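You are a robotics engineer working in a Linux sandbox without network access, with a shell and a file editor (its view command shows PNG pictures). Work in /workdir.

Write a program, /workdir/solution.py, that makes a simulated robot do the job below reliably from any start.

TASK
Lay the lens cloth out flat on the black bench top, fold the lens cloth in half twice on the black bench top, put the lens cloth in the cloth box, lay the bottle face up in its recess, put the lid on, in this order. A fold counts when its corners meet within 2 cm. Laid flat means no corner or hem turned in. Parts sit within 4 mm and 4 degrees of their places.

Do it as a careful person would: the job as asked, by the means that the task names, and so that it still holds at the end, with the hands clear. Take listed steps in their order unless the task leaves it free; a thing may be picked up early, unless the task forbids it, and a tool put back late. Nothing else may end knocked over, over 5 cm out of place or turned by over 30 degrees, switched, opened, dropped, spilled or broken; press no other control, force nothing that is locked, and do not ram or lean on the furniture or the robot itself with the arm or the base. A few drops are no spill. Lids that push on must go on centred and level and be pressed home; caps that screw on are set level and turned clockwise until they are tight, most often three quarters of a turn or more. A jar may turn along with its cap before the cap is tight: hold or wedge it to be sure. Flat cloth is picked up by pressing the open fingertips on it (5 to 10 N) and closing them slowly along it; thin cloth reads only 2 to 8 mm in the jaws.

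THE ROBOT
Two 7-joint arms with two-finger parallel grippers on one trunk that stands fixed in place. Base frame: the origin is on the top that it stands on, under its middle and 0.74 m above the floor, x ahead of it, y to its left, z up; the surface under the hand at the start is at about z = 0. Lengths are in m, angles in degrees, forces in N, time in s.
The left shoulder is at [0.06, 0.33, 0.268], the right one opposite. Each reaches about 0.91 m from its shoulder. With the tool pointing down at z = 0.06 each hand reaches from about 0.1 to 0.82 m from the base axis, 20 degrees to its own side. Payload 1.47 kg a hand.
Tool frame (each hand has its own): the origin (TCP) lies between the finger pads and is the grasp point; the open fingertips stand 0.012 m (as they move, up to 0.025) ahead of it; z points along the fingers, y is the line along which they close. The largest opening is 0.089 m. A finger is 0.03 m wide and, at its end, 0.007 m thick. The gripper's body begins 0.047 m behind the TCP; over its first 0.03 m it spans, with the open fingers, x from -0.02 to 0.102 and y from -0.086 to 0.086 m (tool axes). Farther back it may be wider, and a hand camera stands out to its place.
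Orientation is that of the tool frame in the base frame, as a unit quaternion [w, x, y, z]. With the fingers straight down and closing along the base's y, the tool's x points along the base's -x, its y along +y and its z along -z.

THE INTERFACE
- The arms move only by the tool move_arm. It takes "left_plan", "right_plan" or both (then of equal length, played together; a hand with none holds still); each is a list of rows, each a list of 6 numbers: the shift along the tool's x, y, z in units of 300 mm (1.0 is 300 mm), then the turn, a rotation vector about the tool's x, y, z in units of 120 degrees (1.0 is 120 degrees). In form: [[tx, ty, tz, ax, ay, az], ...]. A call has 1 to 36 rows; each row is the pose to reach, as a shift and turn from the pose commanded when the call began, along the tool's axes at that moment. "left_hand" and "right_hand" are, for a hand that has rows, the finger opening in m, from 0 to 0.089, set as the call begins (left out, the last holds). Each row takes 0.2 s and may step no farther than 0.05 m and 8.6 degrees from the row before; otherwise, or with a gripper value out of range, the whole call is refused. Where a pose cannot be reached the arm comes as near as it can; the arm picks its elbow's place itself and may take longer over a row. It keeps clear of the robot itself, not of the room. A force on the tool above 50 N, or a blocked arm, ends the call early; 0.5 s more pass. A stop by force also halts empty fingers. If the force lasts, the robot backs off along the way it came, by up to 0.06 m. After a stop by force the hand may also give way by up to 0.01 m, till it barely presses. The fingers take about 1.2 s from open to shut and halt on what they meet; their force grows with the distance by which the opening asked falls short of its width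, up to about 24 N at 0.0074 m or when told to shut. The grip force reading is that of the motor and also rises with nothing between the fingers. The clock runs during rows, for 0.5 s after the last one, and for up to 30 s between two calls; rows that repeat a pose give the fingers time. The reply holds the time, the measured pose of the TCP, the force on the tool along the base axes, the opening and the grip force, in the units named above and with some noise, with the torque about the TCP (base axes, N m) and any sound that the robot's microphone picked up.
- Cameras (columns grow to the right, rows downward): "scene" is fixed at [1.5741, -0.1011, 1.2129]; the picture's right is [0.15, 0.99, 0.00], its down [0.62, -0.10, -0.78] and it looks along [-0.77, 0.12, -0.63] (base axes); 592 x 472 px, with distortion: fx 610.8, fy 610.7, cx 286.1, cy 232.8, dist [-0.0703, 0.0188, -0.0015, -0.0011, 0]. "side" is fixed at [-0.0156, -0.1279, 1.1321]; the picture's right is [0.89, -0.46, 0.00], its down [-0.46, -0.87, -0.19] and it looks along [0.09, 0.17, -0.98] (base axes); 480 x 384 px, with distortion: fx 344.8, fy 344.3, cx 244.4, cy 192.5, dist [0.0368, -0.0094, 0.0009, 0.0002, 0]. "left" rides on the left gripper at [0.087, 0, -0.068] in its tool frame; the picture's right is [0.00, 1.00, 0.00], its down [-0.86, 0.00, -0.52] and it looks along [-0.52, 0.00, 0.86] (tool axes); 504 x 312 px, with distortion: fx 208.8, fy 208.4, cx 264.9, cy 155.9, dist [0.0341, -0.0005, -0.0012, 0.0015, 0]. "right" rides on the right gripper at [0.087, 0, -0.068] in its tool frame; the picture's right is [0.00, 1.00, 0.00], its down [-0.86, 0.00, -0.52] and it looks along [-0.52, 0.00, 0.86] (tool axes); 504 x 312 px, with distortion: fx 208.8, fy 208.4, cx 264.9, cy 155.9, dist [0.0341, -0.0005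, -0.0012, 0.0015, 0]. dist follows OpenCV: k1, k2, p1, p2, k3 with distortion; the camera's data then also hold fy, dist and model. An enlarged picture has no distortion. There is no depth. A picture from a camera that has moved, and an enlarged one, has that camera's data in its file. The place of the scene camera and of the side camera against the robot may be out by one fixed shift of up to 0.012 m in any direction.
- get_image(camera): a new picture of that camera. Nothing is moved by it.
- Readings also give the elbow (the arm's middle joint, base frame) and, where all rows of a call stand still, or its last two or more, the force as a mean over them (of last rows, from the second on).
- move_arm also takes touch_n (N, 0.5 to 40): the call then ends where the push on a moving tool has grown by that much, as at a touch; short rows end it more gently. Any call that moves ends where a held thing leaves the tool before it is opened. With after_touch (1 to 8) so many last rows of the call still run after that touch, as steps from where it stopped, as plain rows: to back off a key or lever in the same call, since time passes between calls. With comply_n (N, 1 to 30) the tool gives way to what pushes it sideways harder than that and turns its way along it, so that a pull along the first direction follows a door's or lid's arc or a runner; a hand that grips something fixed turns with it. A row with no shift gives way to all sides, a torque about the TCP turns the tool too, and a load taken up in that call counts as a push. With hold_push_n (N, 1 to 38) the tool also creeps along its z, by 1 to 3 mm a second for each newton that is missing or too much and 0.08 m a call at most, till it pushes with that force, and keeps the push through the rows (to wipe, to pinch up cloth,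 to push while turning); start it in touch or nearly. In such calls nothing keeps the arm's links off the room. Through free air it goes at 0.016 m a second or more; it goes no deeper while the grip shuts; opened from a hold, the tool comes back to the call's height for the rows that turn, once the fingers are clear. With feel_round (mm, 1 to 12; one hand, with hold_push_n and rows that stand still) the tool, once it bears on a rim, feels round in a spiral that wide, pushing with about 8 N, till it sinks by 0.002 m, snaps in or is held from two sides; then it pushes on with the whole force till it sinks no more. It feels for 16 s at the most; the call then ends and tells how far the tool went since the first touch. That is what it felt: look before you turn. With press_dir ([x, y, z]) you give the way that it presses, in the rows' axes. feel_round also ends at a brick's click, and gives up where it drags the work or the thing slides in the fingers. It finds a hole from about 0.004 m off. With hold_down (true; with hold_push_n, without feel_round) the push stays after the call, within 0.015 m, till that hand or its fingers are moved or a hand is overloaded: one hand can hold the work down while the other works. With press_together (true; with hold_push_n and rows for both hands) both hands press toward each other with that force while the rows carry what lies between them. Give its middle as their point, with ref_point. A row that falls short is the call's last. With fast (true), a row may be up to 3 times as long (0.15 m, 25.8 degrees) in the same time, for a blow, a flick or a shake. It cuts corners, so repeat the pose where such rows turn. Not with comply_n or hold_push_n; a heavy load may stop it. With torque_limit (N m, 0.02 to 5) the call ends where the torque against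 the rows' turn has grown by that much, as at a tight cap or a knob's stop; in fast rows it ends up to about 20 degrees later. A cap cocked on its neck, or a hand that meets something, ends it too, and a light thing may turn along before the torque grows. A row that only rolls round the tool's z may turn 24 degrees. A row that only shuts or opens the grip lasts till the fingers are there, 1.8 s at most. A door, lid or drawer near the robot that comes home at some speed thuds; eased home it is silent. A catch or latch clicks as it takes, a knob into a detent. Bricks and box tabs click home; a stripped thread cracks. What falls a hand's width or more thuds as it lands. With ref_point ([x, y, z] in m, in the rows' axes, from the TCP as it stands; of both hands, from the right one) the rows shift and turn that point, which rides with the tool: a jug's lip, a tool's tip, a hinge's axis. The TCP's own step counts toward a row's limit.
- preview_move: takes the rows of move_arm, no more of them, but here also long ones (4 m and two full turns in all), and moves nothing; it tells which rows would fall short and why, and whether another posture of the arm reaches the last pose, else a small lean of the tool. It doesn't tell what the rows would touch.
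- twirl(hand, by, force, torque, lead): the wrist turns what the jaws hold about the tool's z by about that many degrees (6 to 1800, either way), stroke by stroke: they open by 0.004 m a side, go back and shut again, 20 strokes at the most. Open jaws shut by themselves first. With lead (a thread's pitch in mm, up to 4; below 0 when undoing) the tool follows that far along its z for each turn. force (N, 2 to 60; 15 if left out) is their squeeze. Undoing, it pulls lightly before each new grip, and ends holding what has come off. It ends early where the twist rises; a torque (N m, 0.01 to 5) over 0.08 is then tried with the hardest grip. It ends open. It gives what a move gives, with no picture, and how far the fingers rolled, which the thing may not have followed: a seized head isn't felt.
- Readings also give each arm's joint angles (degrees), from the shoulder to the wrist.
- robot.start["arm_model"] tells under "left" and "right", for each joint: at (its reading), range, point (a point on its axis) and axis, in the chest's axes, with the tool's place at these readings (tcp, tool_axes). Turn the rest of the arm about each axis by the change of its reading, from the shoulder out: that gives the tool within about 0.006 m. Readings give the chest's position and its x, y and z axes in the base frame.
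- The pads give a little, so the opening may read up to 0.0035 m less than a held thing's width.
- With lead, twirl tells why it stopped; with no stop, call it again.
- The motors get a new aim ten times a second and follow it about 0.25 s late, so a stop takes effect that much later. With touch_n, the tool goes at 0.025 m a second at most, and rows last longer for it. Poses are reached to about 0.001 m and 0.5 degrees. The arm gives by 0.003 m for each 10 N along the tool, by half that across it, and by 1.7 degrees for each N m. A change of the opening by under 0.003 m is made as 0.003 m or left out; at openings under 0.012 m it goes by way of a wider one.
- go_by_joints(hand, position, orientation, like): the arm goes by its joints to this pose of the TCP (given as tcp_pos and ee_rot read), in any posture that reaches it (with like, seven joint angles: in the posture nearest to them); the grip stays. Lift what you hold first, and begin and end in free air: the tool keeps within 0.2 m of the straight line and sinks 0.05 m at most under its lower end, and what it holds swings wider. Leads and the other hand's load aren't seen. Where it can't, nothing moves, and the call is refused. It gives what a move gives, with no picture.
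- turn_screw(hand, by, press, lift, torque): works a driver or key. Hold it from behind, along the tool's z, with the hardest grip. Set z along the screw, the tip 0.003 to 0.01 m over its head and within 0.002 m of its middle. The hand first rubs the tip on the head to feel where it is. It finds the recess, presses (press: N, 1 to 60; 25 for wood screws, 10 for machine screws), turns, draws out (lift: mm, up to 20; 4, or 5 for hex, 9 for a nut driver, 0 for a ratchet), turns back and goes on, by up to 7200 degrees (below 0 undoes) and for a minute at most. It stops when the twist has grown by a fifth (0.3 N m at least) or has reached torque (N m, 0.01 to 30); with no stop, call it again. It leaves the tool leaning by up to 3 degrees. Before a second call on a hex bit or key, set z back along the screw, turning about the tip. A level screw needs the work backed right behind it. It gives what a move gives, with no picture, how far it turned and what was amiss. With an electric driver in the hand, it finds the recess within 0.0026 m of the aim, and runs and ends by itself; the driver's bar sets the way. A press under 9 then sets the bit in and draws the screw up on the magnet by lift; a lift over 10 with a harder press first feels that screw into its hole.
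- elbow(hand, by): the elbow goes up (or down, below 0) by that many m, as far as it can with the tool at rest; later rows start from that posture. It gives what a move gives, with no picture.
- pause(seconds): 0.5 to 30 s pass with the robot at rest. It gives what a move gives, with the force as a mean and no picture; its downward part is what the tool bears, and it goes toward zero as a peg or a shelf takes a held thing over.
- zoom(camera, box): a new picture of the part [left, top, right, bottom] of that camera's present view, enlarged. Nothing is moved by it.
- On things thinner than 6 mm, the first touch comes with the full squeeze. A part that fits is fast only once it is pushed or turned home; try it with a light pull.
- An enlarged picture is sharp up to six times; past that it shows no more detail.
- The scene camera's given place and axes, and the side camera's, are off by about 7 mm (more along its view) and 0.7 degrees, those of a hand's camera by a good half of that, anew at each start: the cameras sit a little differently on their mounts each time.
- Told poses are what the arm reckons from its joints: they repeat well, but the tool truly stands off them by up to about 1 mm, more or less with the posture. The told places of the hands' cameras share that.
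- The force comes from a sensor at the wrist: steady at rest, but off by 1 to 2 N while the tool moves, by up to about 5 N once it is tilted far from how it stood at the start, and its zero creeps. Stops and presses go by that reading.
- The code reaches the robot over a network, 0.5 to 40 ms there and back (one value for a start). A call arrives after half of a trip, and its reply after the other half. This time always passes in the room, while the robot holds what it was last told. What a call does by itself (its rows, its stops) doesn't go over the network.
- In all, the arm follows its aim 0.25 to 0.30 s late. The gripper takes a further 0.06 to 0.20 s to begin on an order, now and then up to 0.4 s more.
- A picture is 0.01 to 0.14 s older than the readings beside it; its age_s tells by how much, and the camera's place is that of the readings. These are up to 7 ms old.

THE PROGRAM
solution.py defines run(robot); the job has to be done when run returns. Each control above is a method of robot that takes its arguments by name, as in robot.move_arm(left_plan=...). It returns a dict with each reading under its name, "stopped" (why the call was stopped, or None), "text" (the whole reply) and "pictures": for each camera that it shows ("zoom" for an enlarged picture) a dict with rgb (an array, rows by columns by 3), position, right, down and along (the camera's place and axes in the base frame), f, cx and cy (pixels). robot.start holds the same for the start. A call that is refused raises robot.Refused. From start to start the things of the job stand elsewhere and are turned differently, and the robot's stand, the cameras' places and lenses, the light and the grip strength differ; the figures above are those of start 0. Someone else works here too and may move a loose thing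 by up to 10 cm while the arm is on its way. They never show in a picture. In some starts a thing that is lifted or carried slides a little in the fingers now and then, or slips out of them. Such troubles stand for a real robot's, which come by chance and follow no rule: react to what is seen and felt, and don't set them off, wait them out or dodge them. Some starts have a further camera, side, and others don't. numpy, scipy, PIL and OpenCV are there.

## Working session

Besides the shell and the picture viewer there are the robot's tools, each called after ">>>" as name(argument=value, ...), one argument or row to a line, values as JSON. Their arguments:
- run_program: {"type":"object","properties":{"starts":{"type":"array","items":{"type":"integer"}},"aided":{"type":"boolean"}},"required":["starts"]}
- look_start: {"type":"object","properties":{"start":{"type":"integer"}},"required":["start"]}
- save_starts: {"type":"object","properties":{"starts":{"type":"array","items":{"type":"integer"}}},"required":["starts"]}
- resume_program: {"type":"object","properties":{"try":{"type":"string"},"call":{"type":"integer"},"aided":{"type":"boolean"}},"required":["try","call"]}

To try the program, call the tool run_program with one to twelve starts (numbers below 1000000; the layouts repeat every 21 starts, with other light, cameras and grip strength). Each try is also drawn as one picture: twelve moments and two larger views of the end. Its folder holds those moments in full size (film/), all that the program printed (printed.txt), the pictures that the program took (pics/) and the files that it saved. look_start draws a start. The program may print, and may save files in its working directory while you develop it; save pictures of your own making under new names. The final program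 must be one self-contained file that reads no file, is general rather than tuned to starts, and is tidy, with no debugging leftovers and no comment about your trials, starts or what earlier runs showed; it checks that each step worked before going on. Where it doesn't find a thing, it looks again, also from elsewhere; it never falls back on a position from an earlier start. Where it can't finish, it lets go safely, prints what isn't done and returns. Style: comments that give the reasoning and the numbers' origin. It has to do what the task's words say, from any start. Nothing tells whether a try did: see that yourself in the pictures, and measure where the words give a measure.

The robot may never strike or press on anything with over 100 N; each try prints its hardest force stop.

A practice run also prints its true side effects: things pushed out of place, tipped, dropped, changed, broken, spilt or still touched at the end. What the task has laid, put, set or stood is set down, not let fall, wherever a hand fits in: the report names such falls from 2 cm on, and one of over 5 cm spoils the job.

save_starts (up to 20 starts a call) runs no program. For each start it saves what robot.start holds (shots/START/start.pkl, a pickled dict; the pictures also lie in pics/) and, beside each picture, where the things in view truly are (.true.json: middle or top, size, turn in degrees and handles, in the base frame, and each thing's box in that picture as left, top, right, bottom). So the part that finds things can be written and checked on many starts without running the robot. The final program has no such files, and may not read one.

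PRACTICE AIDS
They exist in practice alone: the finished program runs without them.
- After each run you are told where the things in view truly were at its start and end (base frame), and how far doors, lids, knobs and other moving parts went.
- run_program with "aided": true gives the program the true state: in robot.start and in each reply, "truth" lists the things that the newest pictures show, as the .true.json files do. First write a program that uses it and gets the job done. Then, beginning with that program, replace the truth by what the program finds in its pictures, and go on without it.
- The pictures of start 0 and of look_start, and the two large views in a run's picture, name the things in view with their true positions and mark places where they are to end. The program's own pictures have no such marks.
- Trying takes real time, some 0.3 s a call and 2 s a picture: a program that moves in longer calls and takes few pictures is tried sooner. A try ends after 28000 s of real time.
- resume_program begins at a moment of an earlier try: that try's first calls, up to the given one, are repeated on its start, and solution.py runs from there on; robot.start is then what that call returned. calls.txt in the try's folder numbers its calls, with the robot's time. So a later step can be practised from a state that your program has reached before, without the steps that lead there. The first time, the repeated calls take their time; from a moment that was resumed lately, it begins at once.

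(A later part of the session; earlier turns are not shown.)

>>> run_program(
  starts=[150,151,152,153,154,155,156,157,158,159],
  aided=false,
)

```text
start 150: the program ran to its end; ended at 880 s after 526 calls; force stops 0; side effects: none; picture: runs/076_start150/film.png
truly, at the start (base frame, m): lens cloth middle [0.309, -0.167, 0.02], its own corners [[0.348, -0.232, 0.001], [0.278, -0.173, 0.011], [0.236, -0.047, 0.001], [0.305, -0.158, 0.071]], 19% lying open; black bench top top [0.165, -0.17, 0.0], turned 90.0 degrees; cloth box top [0.343, 0.18, 0.004], turned 90.0 degrees; cleaner bottle middle [0.108, -0.567, 0.014], turned 136.0 degrees; box lid middle [0.371, -0.488, 0.019], turned -172.0 degrees; cloth box middle [0.305, 0.18, 0.025], turned 90.0 degrees; red tape gun middle [0.302, -1.043, 0.029], turned -175.0 degrees
truly, at the end (base frame, m): lens cloth middle [0.421, -0.091, 0.004], its own corners [[0.493, -0.015, 0.011], [0.495, -0.017, 0.009], [0.494, -0.026, 0.001], [0.479, -0.036, 0.004]], 27% lying open; black bench top top [0.165, -0.17, 0.0], turned 90.0 degrees; cloth box top [0.343, 0.18, 0.004], turned 90.0 degrees; cleaner bottle middle [0.108, -0.567, 0.014], turned 136.0 degrees; box lid middle [0.386, -0.469, 0.019], turned -90.0 degrees; cloth box middle [0.305, 0.18, 0.025], turned 90.0 degrees
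36 s: done with finding the things
61 s: done with making room
63 s: the cloth is 18% open, and not yet flat
264 s: the cloth is 38% open, and not yet flat
391 s: the cloth lies flat
folding the cloth: the fold's outline is 30 mm out
440 s: the cloth is 52% open, and not yet flat
547 s: the cloth is 51% open, and not yet flat
625 s: the cloth is 85% open, and not yet flat
758 s: the cloth lies flat
799 s: the cloth is folded once
861 s: the cloth is folded twice
Stopped: the time for this try is up. Not done: laying out, folding and packing the cloth; packing the bottle; putting the lid on.

start 151: the program ran to its end; ended at 881 s after 517 calls; force stops 0; side effects: none; picture: runs/076_start151/film.png
truly, at the start (base frame, m): lens cloth middle [0.32, 0.226, 0.02], its own corners [[0.337, 0.152, 0.001], [0.3, 0.224, 0.001], [0.263, 0.365, 0.001], [0.383, 0.222, 0.029]], 22% lying open; black bench top top [0.165, 0.18, 0.0], turned 90.0 degrees; cloth box top [0.343, 0.53, 0.004], turned 90.0 degrees; cleaner bottle middle [0.11, -0.093, 0.014], turned 126.0 degrees; box lid middle [0.317, -0.198, 0.019], turned -174.0 degrees; cloth box middle [0.305, 0.53, 0.025], turned 90.0 degrees
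truly, at the end (base frame, m): lens cloth middle [0.369, 0.162, 0.006], its own corners [[0.375, 0.384, 0.006], [0.415, 0.155, 0.001], [0.297, -0.032, 0.013], [0.385, 0.162, 0.001]], 46% lying open; black bench top top [0.165, 0.18, 0.0], turned 90.0 degrees; cloth box top [0.343, 0.53, 0.004], turned 90.0 degrees; cleaner bottle middle [0.11, -0.093, 0.014], turned 126.0 degrees; box lid middle [0.386, -0.346, 0.019], turned -90.0 degrees; cloth box middle [0.305, 0.53, 0.025], turned 90.0 degrees
36 s: done with finding the things
60 s: done with making room
62 s: the cloth is 20% open, and not yet flat
168 s: the cloth is 40% open, and not yet flat
249 s: the cloth is 57% open, and not yet flat
316 s: the cloth is 85% open, and not yet flat
470 s: the cloth is 101% open, and not yet flat
571 s: the cloth lies flat
620 s: the cloth is folded once
680 s: the cloth is folded twice
folding the cloth: the fold's outline is 39 mm out
looking for the cloth: the cloth is not in view
746 s: the cloth is 24% open, and not yet flat
839 s: the cloth is 50% open, and not yet flat
Stopped: the time for this try is up. Not done: laying out, folding and packing the cloth; packing the bottle; putting the lid on.

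start 152: the program ran to its end; ended at 881 s after 519 calls; force stops 0; side effects: none; picture: runs/076_start152/film.png
truly, at the start (base frame, m): lens cloth middle [0.212, 0.088, 0.022], its own corners [[0.271, 0.034, 0.001], [0.192, 0.08, 0.001], [0.086, 0.146, 0.001], [0.159, 0.085, 0.005]], 20% lying open; black bench top top [0.165, 0.03, 0.0], turned 90.0 degrees; cloth box top [0.343, 0.38, 0.004], turned 90.0 degrees; cleaner bottle middle [0.127, -0.17, 0.014], turned -157.0 degrees; box lid middle [0.344, -0.381, 0.019], turned -168.0 degrees; cloth box middle [0.305, 0.38, 0.025], turned 90.0 degrees
truly, at the end (base frame, m): lens cloth middle [0.343, -0.058, 0.003], its own corners [[0.501, 0.019, 0.002], [0.5, 0.012, 0.002], [0.184, 0.012, 0.001], [0.188, 0.017, 0.006]], 49% lying open; black bench top top [0.165, 0.03, 0.0], turned 90.0 degrees; cloth box top [0.343, 0.38, 0.004], turned 90.0 degrees; cleaner bottle middle [0.089, -0.172, 0.014], turned -100.0 degrees; box lid middle [0.386, -0.349, 0.019], turned -90.0 degrees; cloth box middle [0.305, 0.38, 0.025], turned 90.0 degrees
37 s: done with finding the things
moving the lid: the lid is not in the fingers
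102 s: done with making room
106 s: the cloth is 19% open, and not yet flat
277 s: the cloth is 51% open, and not yet flat
382 s: the cloth is 54% open, and not yet flat
475 s: the cloth is 86% open, and not yet flat
570 s: the cloth is 99% open, and not yet flat
686 s: the cloth is 100% open, and not yet flat
825 s: the cloth lies flat
871 s: the cloth is folded once
Stopped: the time for this try is up. Not done: laying out, folding and packing the cloth; packing the bottle; putting the lid on.

start 153: the program ran to its end; ended at 880 s after 520 calls; force stops 0; side effects: none; picture: runs/076_start153/film.png
truly, at the start (base frame, m): lens cloth middle [0.274, 0.23, 0.021], its own corners [[0.326, 0.176, 0.001], [0.271, 0.2, 0.001], [0.197, 0.344, 0.001], [0.317, 0.267, 0.006]], 19% lying open; black bench top top [0.165, 0.18, 0.0], turned 90.0 degrees; cloth box top [0.343, 0.53, 0.004], turned 90.0 degrees; cleaner bottle middle [0.152, -0.027, 0.014], turned -43.0 degrees; box lid middle [0.375, -0.141, 0.019], turned 179.0 degrees; cloth box middle [0.305, 0.53, 0.025], turned 90.0 degrees
truly, at the end (base frame, m): lens cloth middle [0.338, 0.543, 0.009], its own corners [[0.414, 0.618, 0.005], [0.407, 0.613, 0.02], [0.411, 0.617, 0.019], [0.416, 0.613, 0.014]], 26% lying open; black bench top top [0.165, 0.18, 0.0], turned 90.0 degrees; cloth box top [0.343, 0.53, 0.004], turned 90.0 degrees; cleaner bottle middle [0.06, -0.11, 0.014], turned -26.0 degrees; box lid middle [0.386, -0.348, 0.019], turned 90.0 degrees; cloth box middle [0.305, 0.53, 0.025], turned 90.0 degrees; red tape gun middle [0.301, -0.693, 0.029], turned -175.0 degrees
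36 s: done with finding the things
moving the bottle: the bottle is not in the fingers
116 s: done with making room
118 s: the cloth is 19% open, and not yet flat
218 s: the cloth is 49% open, and not yet flat
306 s: the cloth is 90% open, and not yet flat
379 s: the cloth is 74% open, and not yet flat
474 s: the cloth is 64% open, and not yet flat
715 s: the cloth lies flat
763 s: the cloth is folded once
826 s: the cloth is folded twice
Stopped: the time for this try is up. Not done: laying out, folding and packing the cloth; packing the bottle; putting the lid on.

start 154: the program ran to its end; ended at 880 s after 521 calls; force stops 0; side effects: none; picture: runs/076_start154/film.png
truly, at the start (base frame, m): lens cloth middle [0.247, -0.172, 0.018], its own corners [[0.287, -0.225, 0.001], [0.217, -0.185, 0.002], [0.144, -0.077, 0.001], [0.309, -0.113, 0.001]], 23% lying open; black bench top top [0.165, -0.17, 0.0], turned 90.0 degrees; cloth box top [0.343, 0.18, 0.004], turned 90.0 degrees; cleaner bottle middle [0.08, -0.568, 0.014], turned -36.0 degrees; box lid middle [0.346, -0.544, 0.019], turned 18.0 degrees; cloth box middle [0.305, 0.18, 0.025], turned 90.0 degrees
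truly, at the end (base frame, m): lens cloth middle [0.339, 0.184, 0.01], its own corners [[0.419, 0.249, 0.011], [0.414, 0.243, 0.018], [0.417, 0.25, 0.023], [0.418, 0.258, 0.01]], 26% lying open; black bench top top [0.165, -0.17, 0.0], turned 90.0 degrees; cloth box top [0.343, 0.18, 0.004], turned 90.0 degrees; cleaner bottle middle [0.351, -0.07, 0.014], turned 90.0 degrees; box lid middle [0.346, -0.544, 0.019], turned 18.0 degrees; cloth box middle [0.305, 0.18, 0.025], turned 90.0 degrees
36 s: done with finding the things
36 s: done with making room
39 s: the cloth is 24% open, and not yet flat
159 s: the cloth is 42% open, and not yet flat
227 s: the cloth is 91% open, and not yet flat
361 s: the cloth lies flat
folding the cloth: the fold's outline is 14 mm out
410 s: the cloth is 51% open, and not yet flat
518 s: the cloth is 65% open, and not yet flat
681 s: the cloth lies flat
722 s: the cloth is folded once
782 s: the cloth is folded twice
835 s: done with laying out, folding and packing the cloth
Stopped: the time for this try is up. Not done: packing the bottle; putting the lid on.

start 155: the program ran to its end; ended at 882 s after 533 calls; force stops 0; side effects: cloth flask is still touched; picture: runs/076_start155/film.png
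truly, at the start (base frame, m): lens cloth middle [0.247, 0.066, 0.02], its own corners [[0.284, 0.002, 0.001], [0.22, 0.058, 0.001], [0.178, 0.186, 0.001], [0.187, 0.1, 0.001]], 18% lying open; black bench top top [0.165, 0.03, 0.0], turned 90.0 degrees; cloth box top [0.343, 0.38, 0.004], turned 90.0 degrees; cleaner bottle middle [0.031, -0.193, 0.014], turned 150.0 degrees; box lid middle [0.297, -0.289, 0.019], turned 1.0 degrees; cloth box middle [0.305, 0.38, 0.025], turned 90.0 degrees
truly, at the end (base frame, m): lens cloth middle [0.344, 0.392, 0.009], its own corners [[0.43, 0.456, 0.005], [0.41, 0.445, 0.005], [0.423, 0.459, 0.011], [0.426, 0.456, 0.011]], 26% lying open; black bench top top [0.165, 0.03, 0.0], turned 90.0 degrees; cloth box top [0.343, 0.38, 0.004], turned 90.0 degrees; cleaner bottle middle [0.348, 0.0, 0.06], turned 90.0 degrees; box lid middle [0.385, -0.347, 0.019], turned 90.0 degrees; cloth box middle [0.305, 0.38, 0.025], turned 90.0 degrees
36 s: done with finding the things
62 s: done with making room
65 s: the cloth is 16% open, and not yet flat
188 s: the cloth is 40% open, and not yet flat
403 s: the cloth is 99% open, and not yet flat
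580 s: the cloth is 101% open, and not yet flat
704 s: the cloth lies flat
749 s: the cloth is folded once
810 s: the cloth is folded twice
863 s: done with laying out, folding and packing the cloth
Stopped: the time for this try is up. Not done: packing the bottle; putting the lid on.

start 156: the program ran to its end; ended at 641 s after 386 calls; force stops 0; side effects: none; picture: runs/076_start156/film.png
truly, at the start (base frame, m): lens cloth middle [0.243, -0.029, 0.022], its own corners [[0.291, -0.098, 0.001], [0.223, -0.034, 0.001], [0.171, 0.092, 0.001], [0.174, -0.012, 0.001]], 18% lying open; black bench top top [0.165, -0.07, 0.0], turned 90.0 degrees; cloth box top [0.343, 0.28, 0.004], turned 90.0 degrees; cleaner bottle middle [0.175, -0.522, 0.014], turned -88.0 degrees; box lid middle [0.367, -0.333, 0.019], turned 13.0 degrees; cloth box middle [0.305, 0.28, 0.025], turned 90.0 degrees; red tape gun middle [0.302, -0.943, 0.029], turned -175.0 degrees
truly, at the end (base frame, m): lens cloth middle [0.339, 0.301, 0.009], its own corners [[0.415, 0.38, 0.006], [0.409, 0.375, 0.007], [0.414, 0.375, 0.014], [0.404, 0.373, 0.014]], 27% lying open; black bench top top [0.165, -0.07, 0.0], turned 90.0 degrees; cloth box top [0.343, 0.279, 0.004], turned 90.0 degrees; cleaner bottle middle [0.205, 0.279, 0.018], turned -90.0 degrees; box lid middle [0.306, 0.279, 0.061], turned 90.0 degrees; cloth box middle [0.305, 0.279, 0.025], turned 90.0 degrees; yellow test lead middle [0.373, 0.686, 0.003]; white test lead middle [0.373, 0.796, 0.003]; white lead plug middle [0.253, 0.774, 0.006], turned 90.0 degrees
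34 s: done with finding the things
59 s: done with making room
61 s: the cloth is 18% open, and not yet flat
160 s: the cloth is 58% open, and not yet flat
244 s: the cloth is 88% open, and not yet flat
354 s: the cloth lies flat
398 s: the cloth is folded once
459 s: the cloth is folded twice
515 s: done with laying out, folding and packing the cloth
579 s: done with packing the bottle
639 s: done with putting the lid on

start 157: the program ran to its end; ended at 685 s after 403 calls; force stops 0; side effects: none; picture: runs/076_start157/film.png
truly, at the start (base frame, m): lens cloth middle [0.189, -0.127, 0.021], its own corners [[0.215, -0.195, 0.001], [0.161, -0.121, 0.001], [0.132, 0.012, 0.001], [0.191, -0.139, 0.07]], 20% lying open; black bench top top [0.165, -0.17, 0.0], turned 90.0 degrees; cloth box top [0.343, 0.18, 0.004], turned 90.0 degrees; cleaner bottle middle [-0.013, -0.487, 0.014], turned 101.0 degrees; box lid middle [0.288, -0.511, 0.019], turned 0.0 degrees; cloth box middle [0.305, 0.18, 0.025], turned 90.0 degrees
truly, at the end (base frame, m): lens cloth middle [0.345, 0.196, 0.008], its own corners [[0.426, 0.268, 0.006], [0.414, 0.266, 0.013], [0.422, 0.263, 0.014], [0.425, 0.262, 0.007]], 26% lying open; black bench top top [0.165, -0.17, 0.0], turned 90.0 degrees; cloth box top [0.344, 0.179, 0.004], turned 90.0 degrees; cleaner bottle middle [0.206, 0.18, 0.018], turned -90.0 degrees; box lid middle [0.307, 0.179, 0.061], turned -90.0 degrees; yellow test lead middle [0.373, 0.586, 0.003]; yellow lead plug middle [0.253, 0.564, 0.006], turned 90.0 degrees; yellow lead plug middle [0.253, 0.608, 0.006], turned 90.0 degrees; white test lead middle [0.373, 0.696, 0.003]; white lead plug middle [0.253, 0.674, 0.006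], turned 90.0 degrees; cloth box middle [0.306, 0.179, 0.025], turned 90.0 degrees; white lead plug middle [0.253, 0.718, 0.006], turned 90.0 degrees
36 s: done with finding the things
36 s: done with making room
39 s: the cloth is 20% open, and not yet flat
222 s: the cloth is 73% open, and not yet flat
366 s: the cloth lies flat
413 s: the cloth is folded once
474 s: the cloth is folded twice
527 s: done with laying out, folding and packing the cloth
placing the bottle: the bottle is not in the fingers
626 s: done with packing the bottle
682 s: done with putting the lid on

start 158: the program ran to its end; ended at 885 s after 517 calls; force stops 0; side effects: lens cloth is still touched; picture: runs/076_start158/film.png
truly, at the start (base frame, m): lens cloth middle [0.225, 0.092, 0.022], its own corners [[0.242, 0.032, 0.001], [0.194, 0.084, 0.001], [0.18, 0.239, 0.003], [0.233, 0.075, 0.064]], 19% lying open; black bench top top [0.165, 0.08, 0.0], turned 90.0 degrees; cloth box top [0.343, 0.43, 0.004], turned 90.0 degrees; cleaner bottle middle [0.2, -0.237, 0.014], turned -91.0 degrees; box lid middle [0.372, -0.255, 0.019], turned 177.0 degrees; cloth box middle [0.305, 0.43, 0.025], turned 90.0 degrees
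truly, at the end (base frame, m): lens cloth middle [0.341, -0.237, 0.021], its own corners [[0.332, -0.08, 0.008], [0.409, -0.266, 0.012], [0.33, -0.301, 0.027], [0.302, -0.086, 0.013]], 37% lying open; black bench top top [0.165, 0.08, 0.0], turned 90.0 degrees; cloth box top [0.343, 0.431, 0.004], turned 90.0 degrees; cleaner bottle middle [0.087, -0.173, 0.014], turned -100.0 degrees; box lid middle [0.386, -0.347, 0.019], turned 90.0 degrees; cloth box middle [0.305, 0.431, 0.025], turned 90.0 degrees
36 s: done with finding the things
87 s: done with making room
90 s: the cloth is 18% open, and not yet flat
199 s: the cloth is 44% open, and not yet flat
300 s: the cloth is 50% open, and not yet flat
372 s: the cloth is 39% open, and not yet flat
490 s: the cloth is 56% open, and not yet flat
609 s: the cloth lies flat
659 s: the cloth is folded once
folding the cloth: the fold's outline is 14 mm out
728 s: the cloth is 27% open, and not yet flat
Stopped: the time for this try is up. Not done: laying out, folding and packing the cloth; packing the bottle; putting the lid on.

start 159: the program ran to its end; ended at 775 s after 466 calls; force stops 0; side effects: none; picture: runs/076_start159/film.png
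truly, at the start (base frame, m): lens cloth middle [0.295, 0.148, 0.021], its own corners [[0.333, 0.085, 0.001], [0.269, 0.143, 0.001], [0.212, 0.264, 0.001], [0.267, 0.136, 0.031]], 18% lying open; black bench top top [0.165, 0.13, 0.0], turned 90.0 degrees; cloth box top [0.343, 0.48, 0.004], turned 90.0 degrees; cleaner bottle middle [0.118, -0.164, 0.014], turned -64.0 degrees; box lid middle [0.352, -0.137, 0.019], turned -176.0 degrees; cloth box middle [0.305, 0.48, 0.025], turned 90.0 degrees
truly, at the end (base frame, m): lens cloth middle [0.343, 0.485, 0.009], its own corners [[0.422, 0.552, 0.016], [0.422, 0.555, 0.011], [0.428, 0.545, 0.011], [0.423, 0.557, 0.005]], 26% lying open; black bench top top [0.165, 0.13, 0.0], turned 90.0 degrees; cloth box top [0.345, 0.482, 0.004], turned 90.0 degrees; cleaner bottle middle [0.208, 0.482, 0.018], turned -90.0 degrees; box lid middle [0.308, 0.482, 0.061], turned -90.0 degrees; cloth box middle [0.307, 0.482, 0.025], turned 90.0 degrees; red tape gun middle [0.302, -0.743, 0.029], turned -175.0 degrees
38 s: done with finding the things
moving the bottle: the bottle is not in the fingers
110 s: done with making room
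112 s: the cloth is 16% open, and not yet flat
215 s: the cloth is 49% open, and not yet flat
278 s: the cloth is 43% open, and not yet flat
372 s: the cloth is 56% open, and not yet flat
475 s: the cloth lies flat
523 s: the cloth is folded once
587 s: the cloth is folded twice
647 s: done with laying out, folding and packing the cloth
711 s: done with packing the bottle
773 s: done with putting the lid on
```

```bash
cd /workdir && cp bak/final_076.py solution.py && ls -dt */ | head -5
```

```text
runs/
bak/
dev/
src/
tmp/
```

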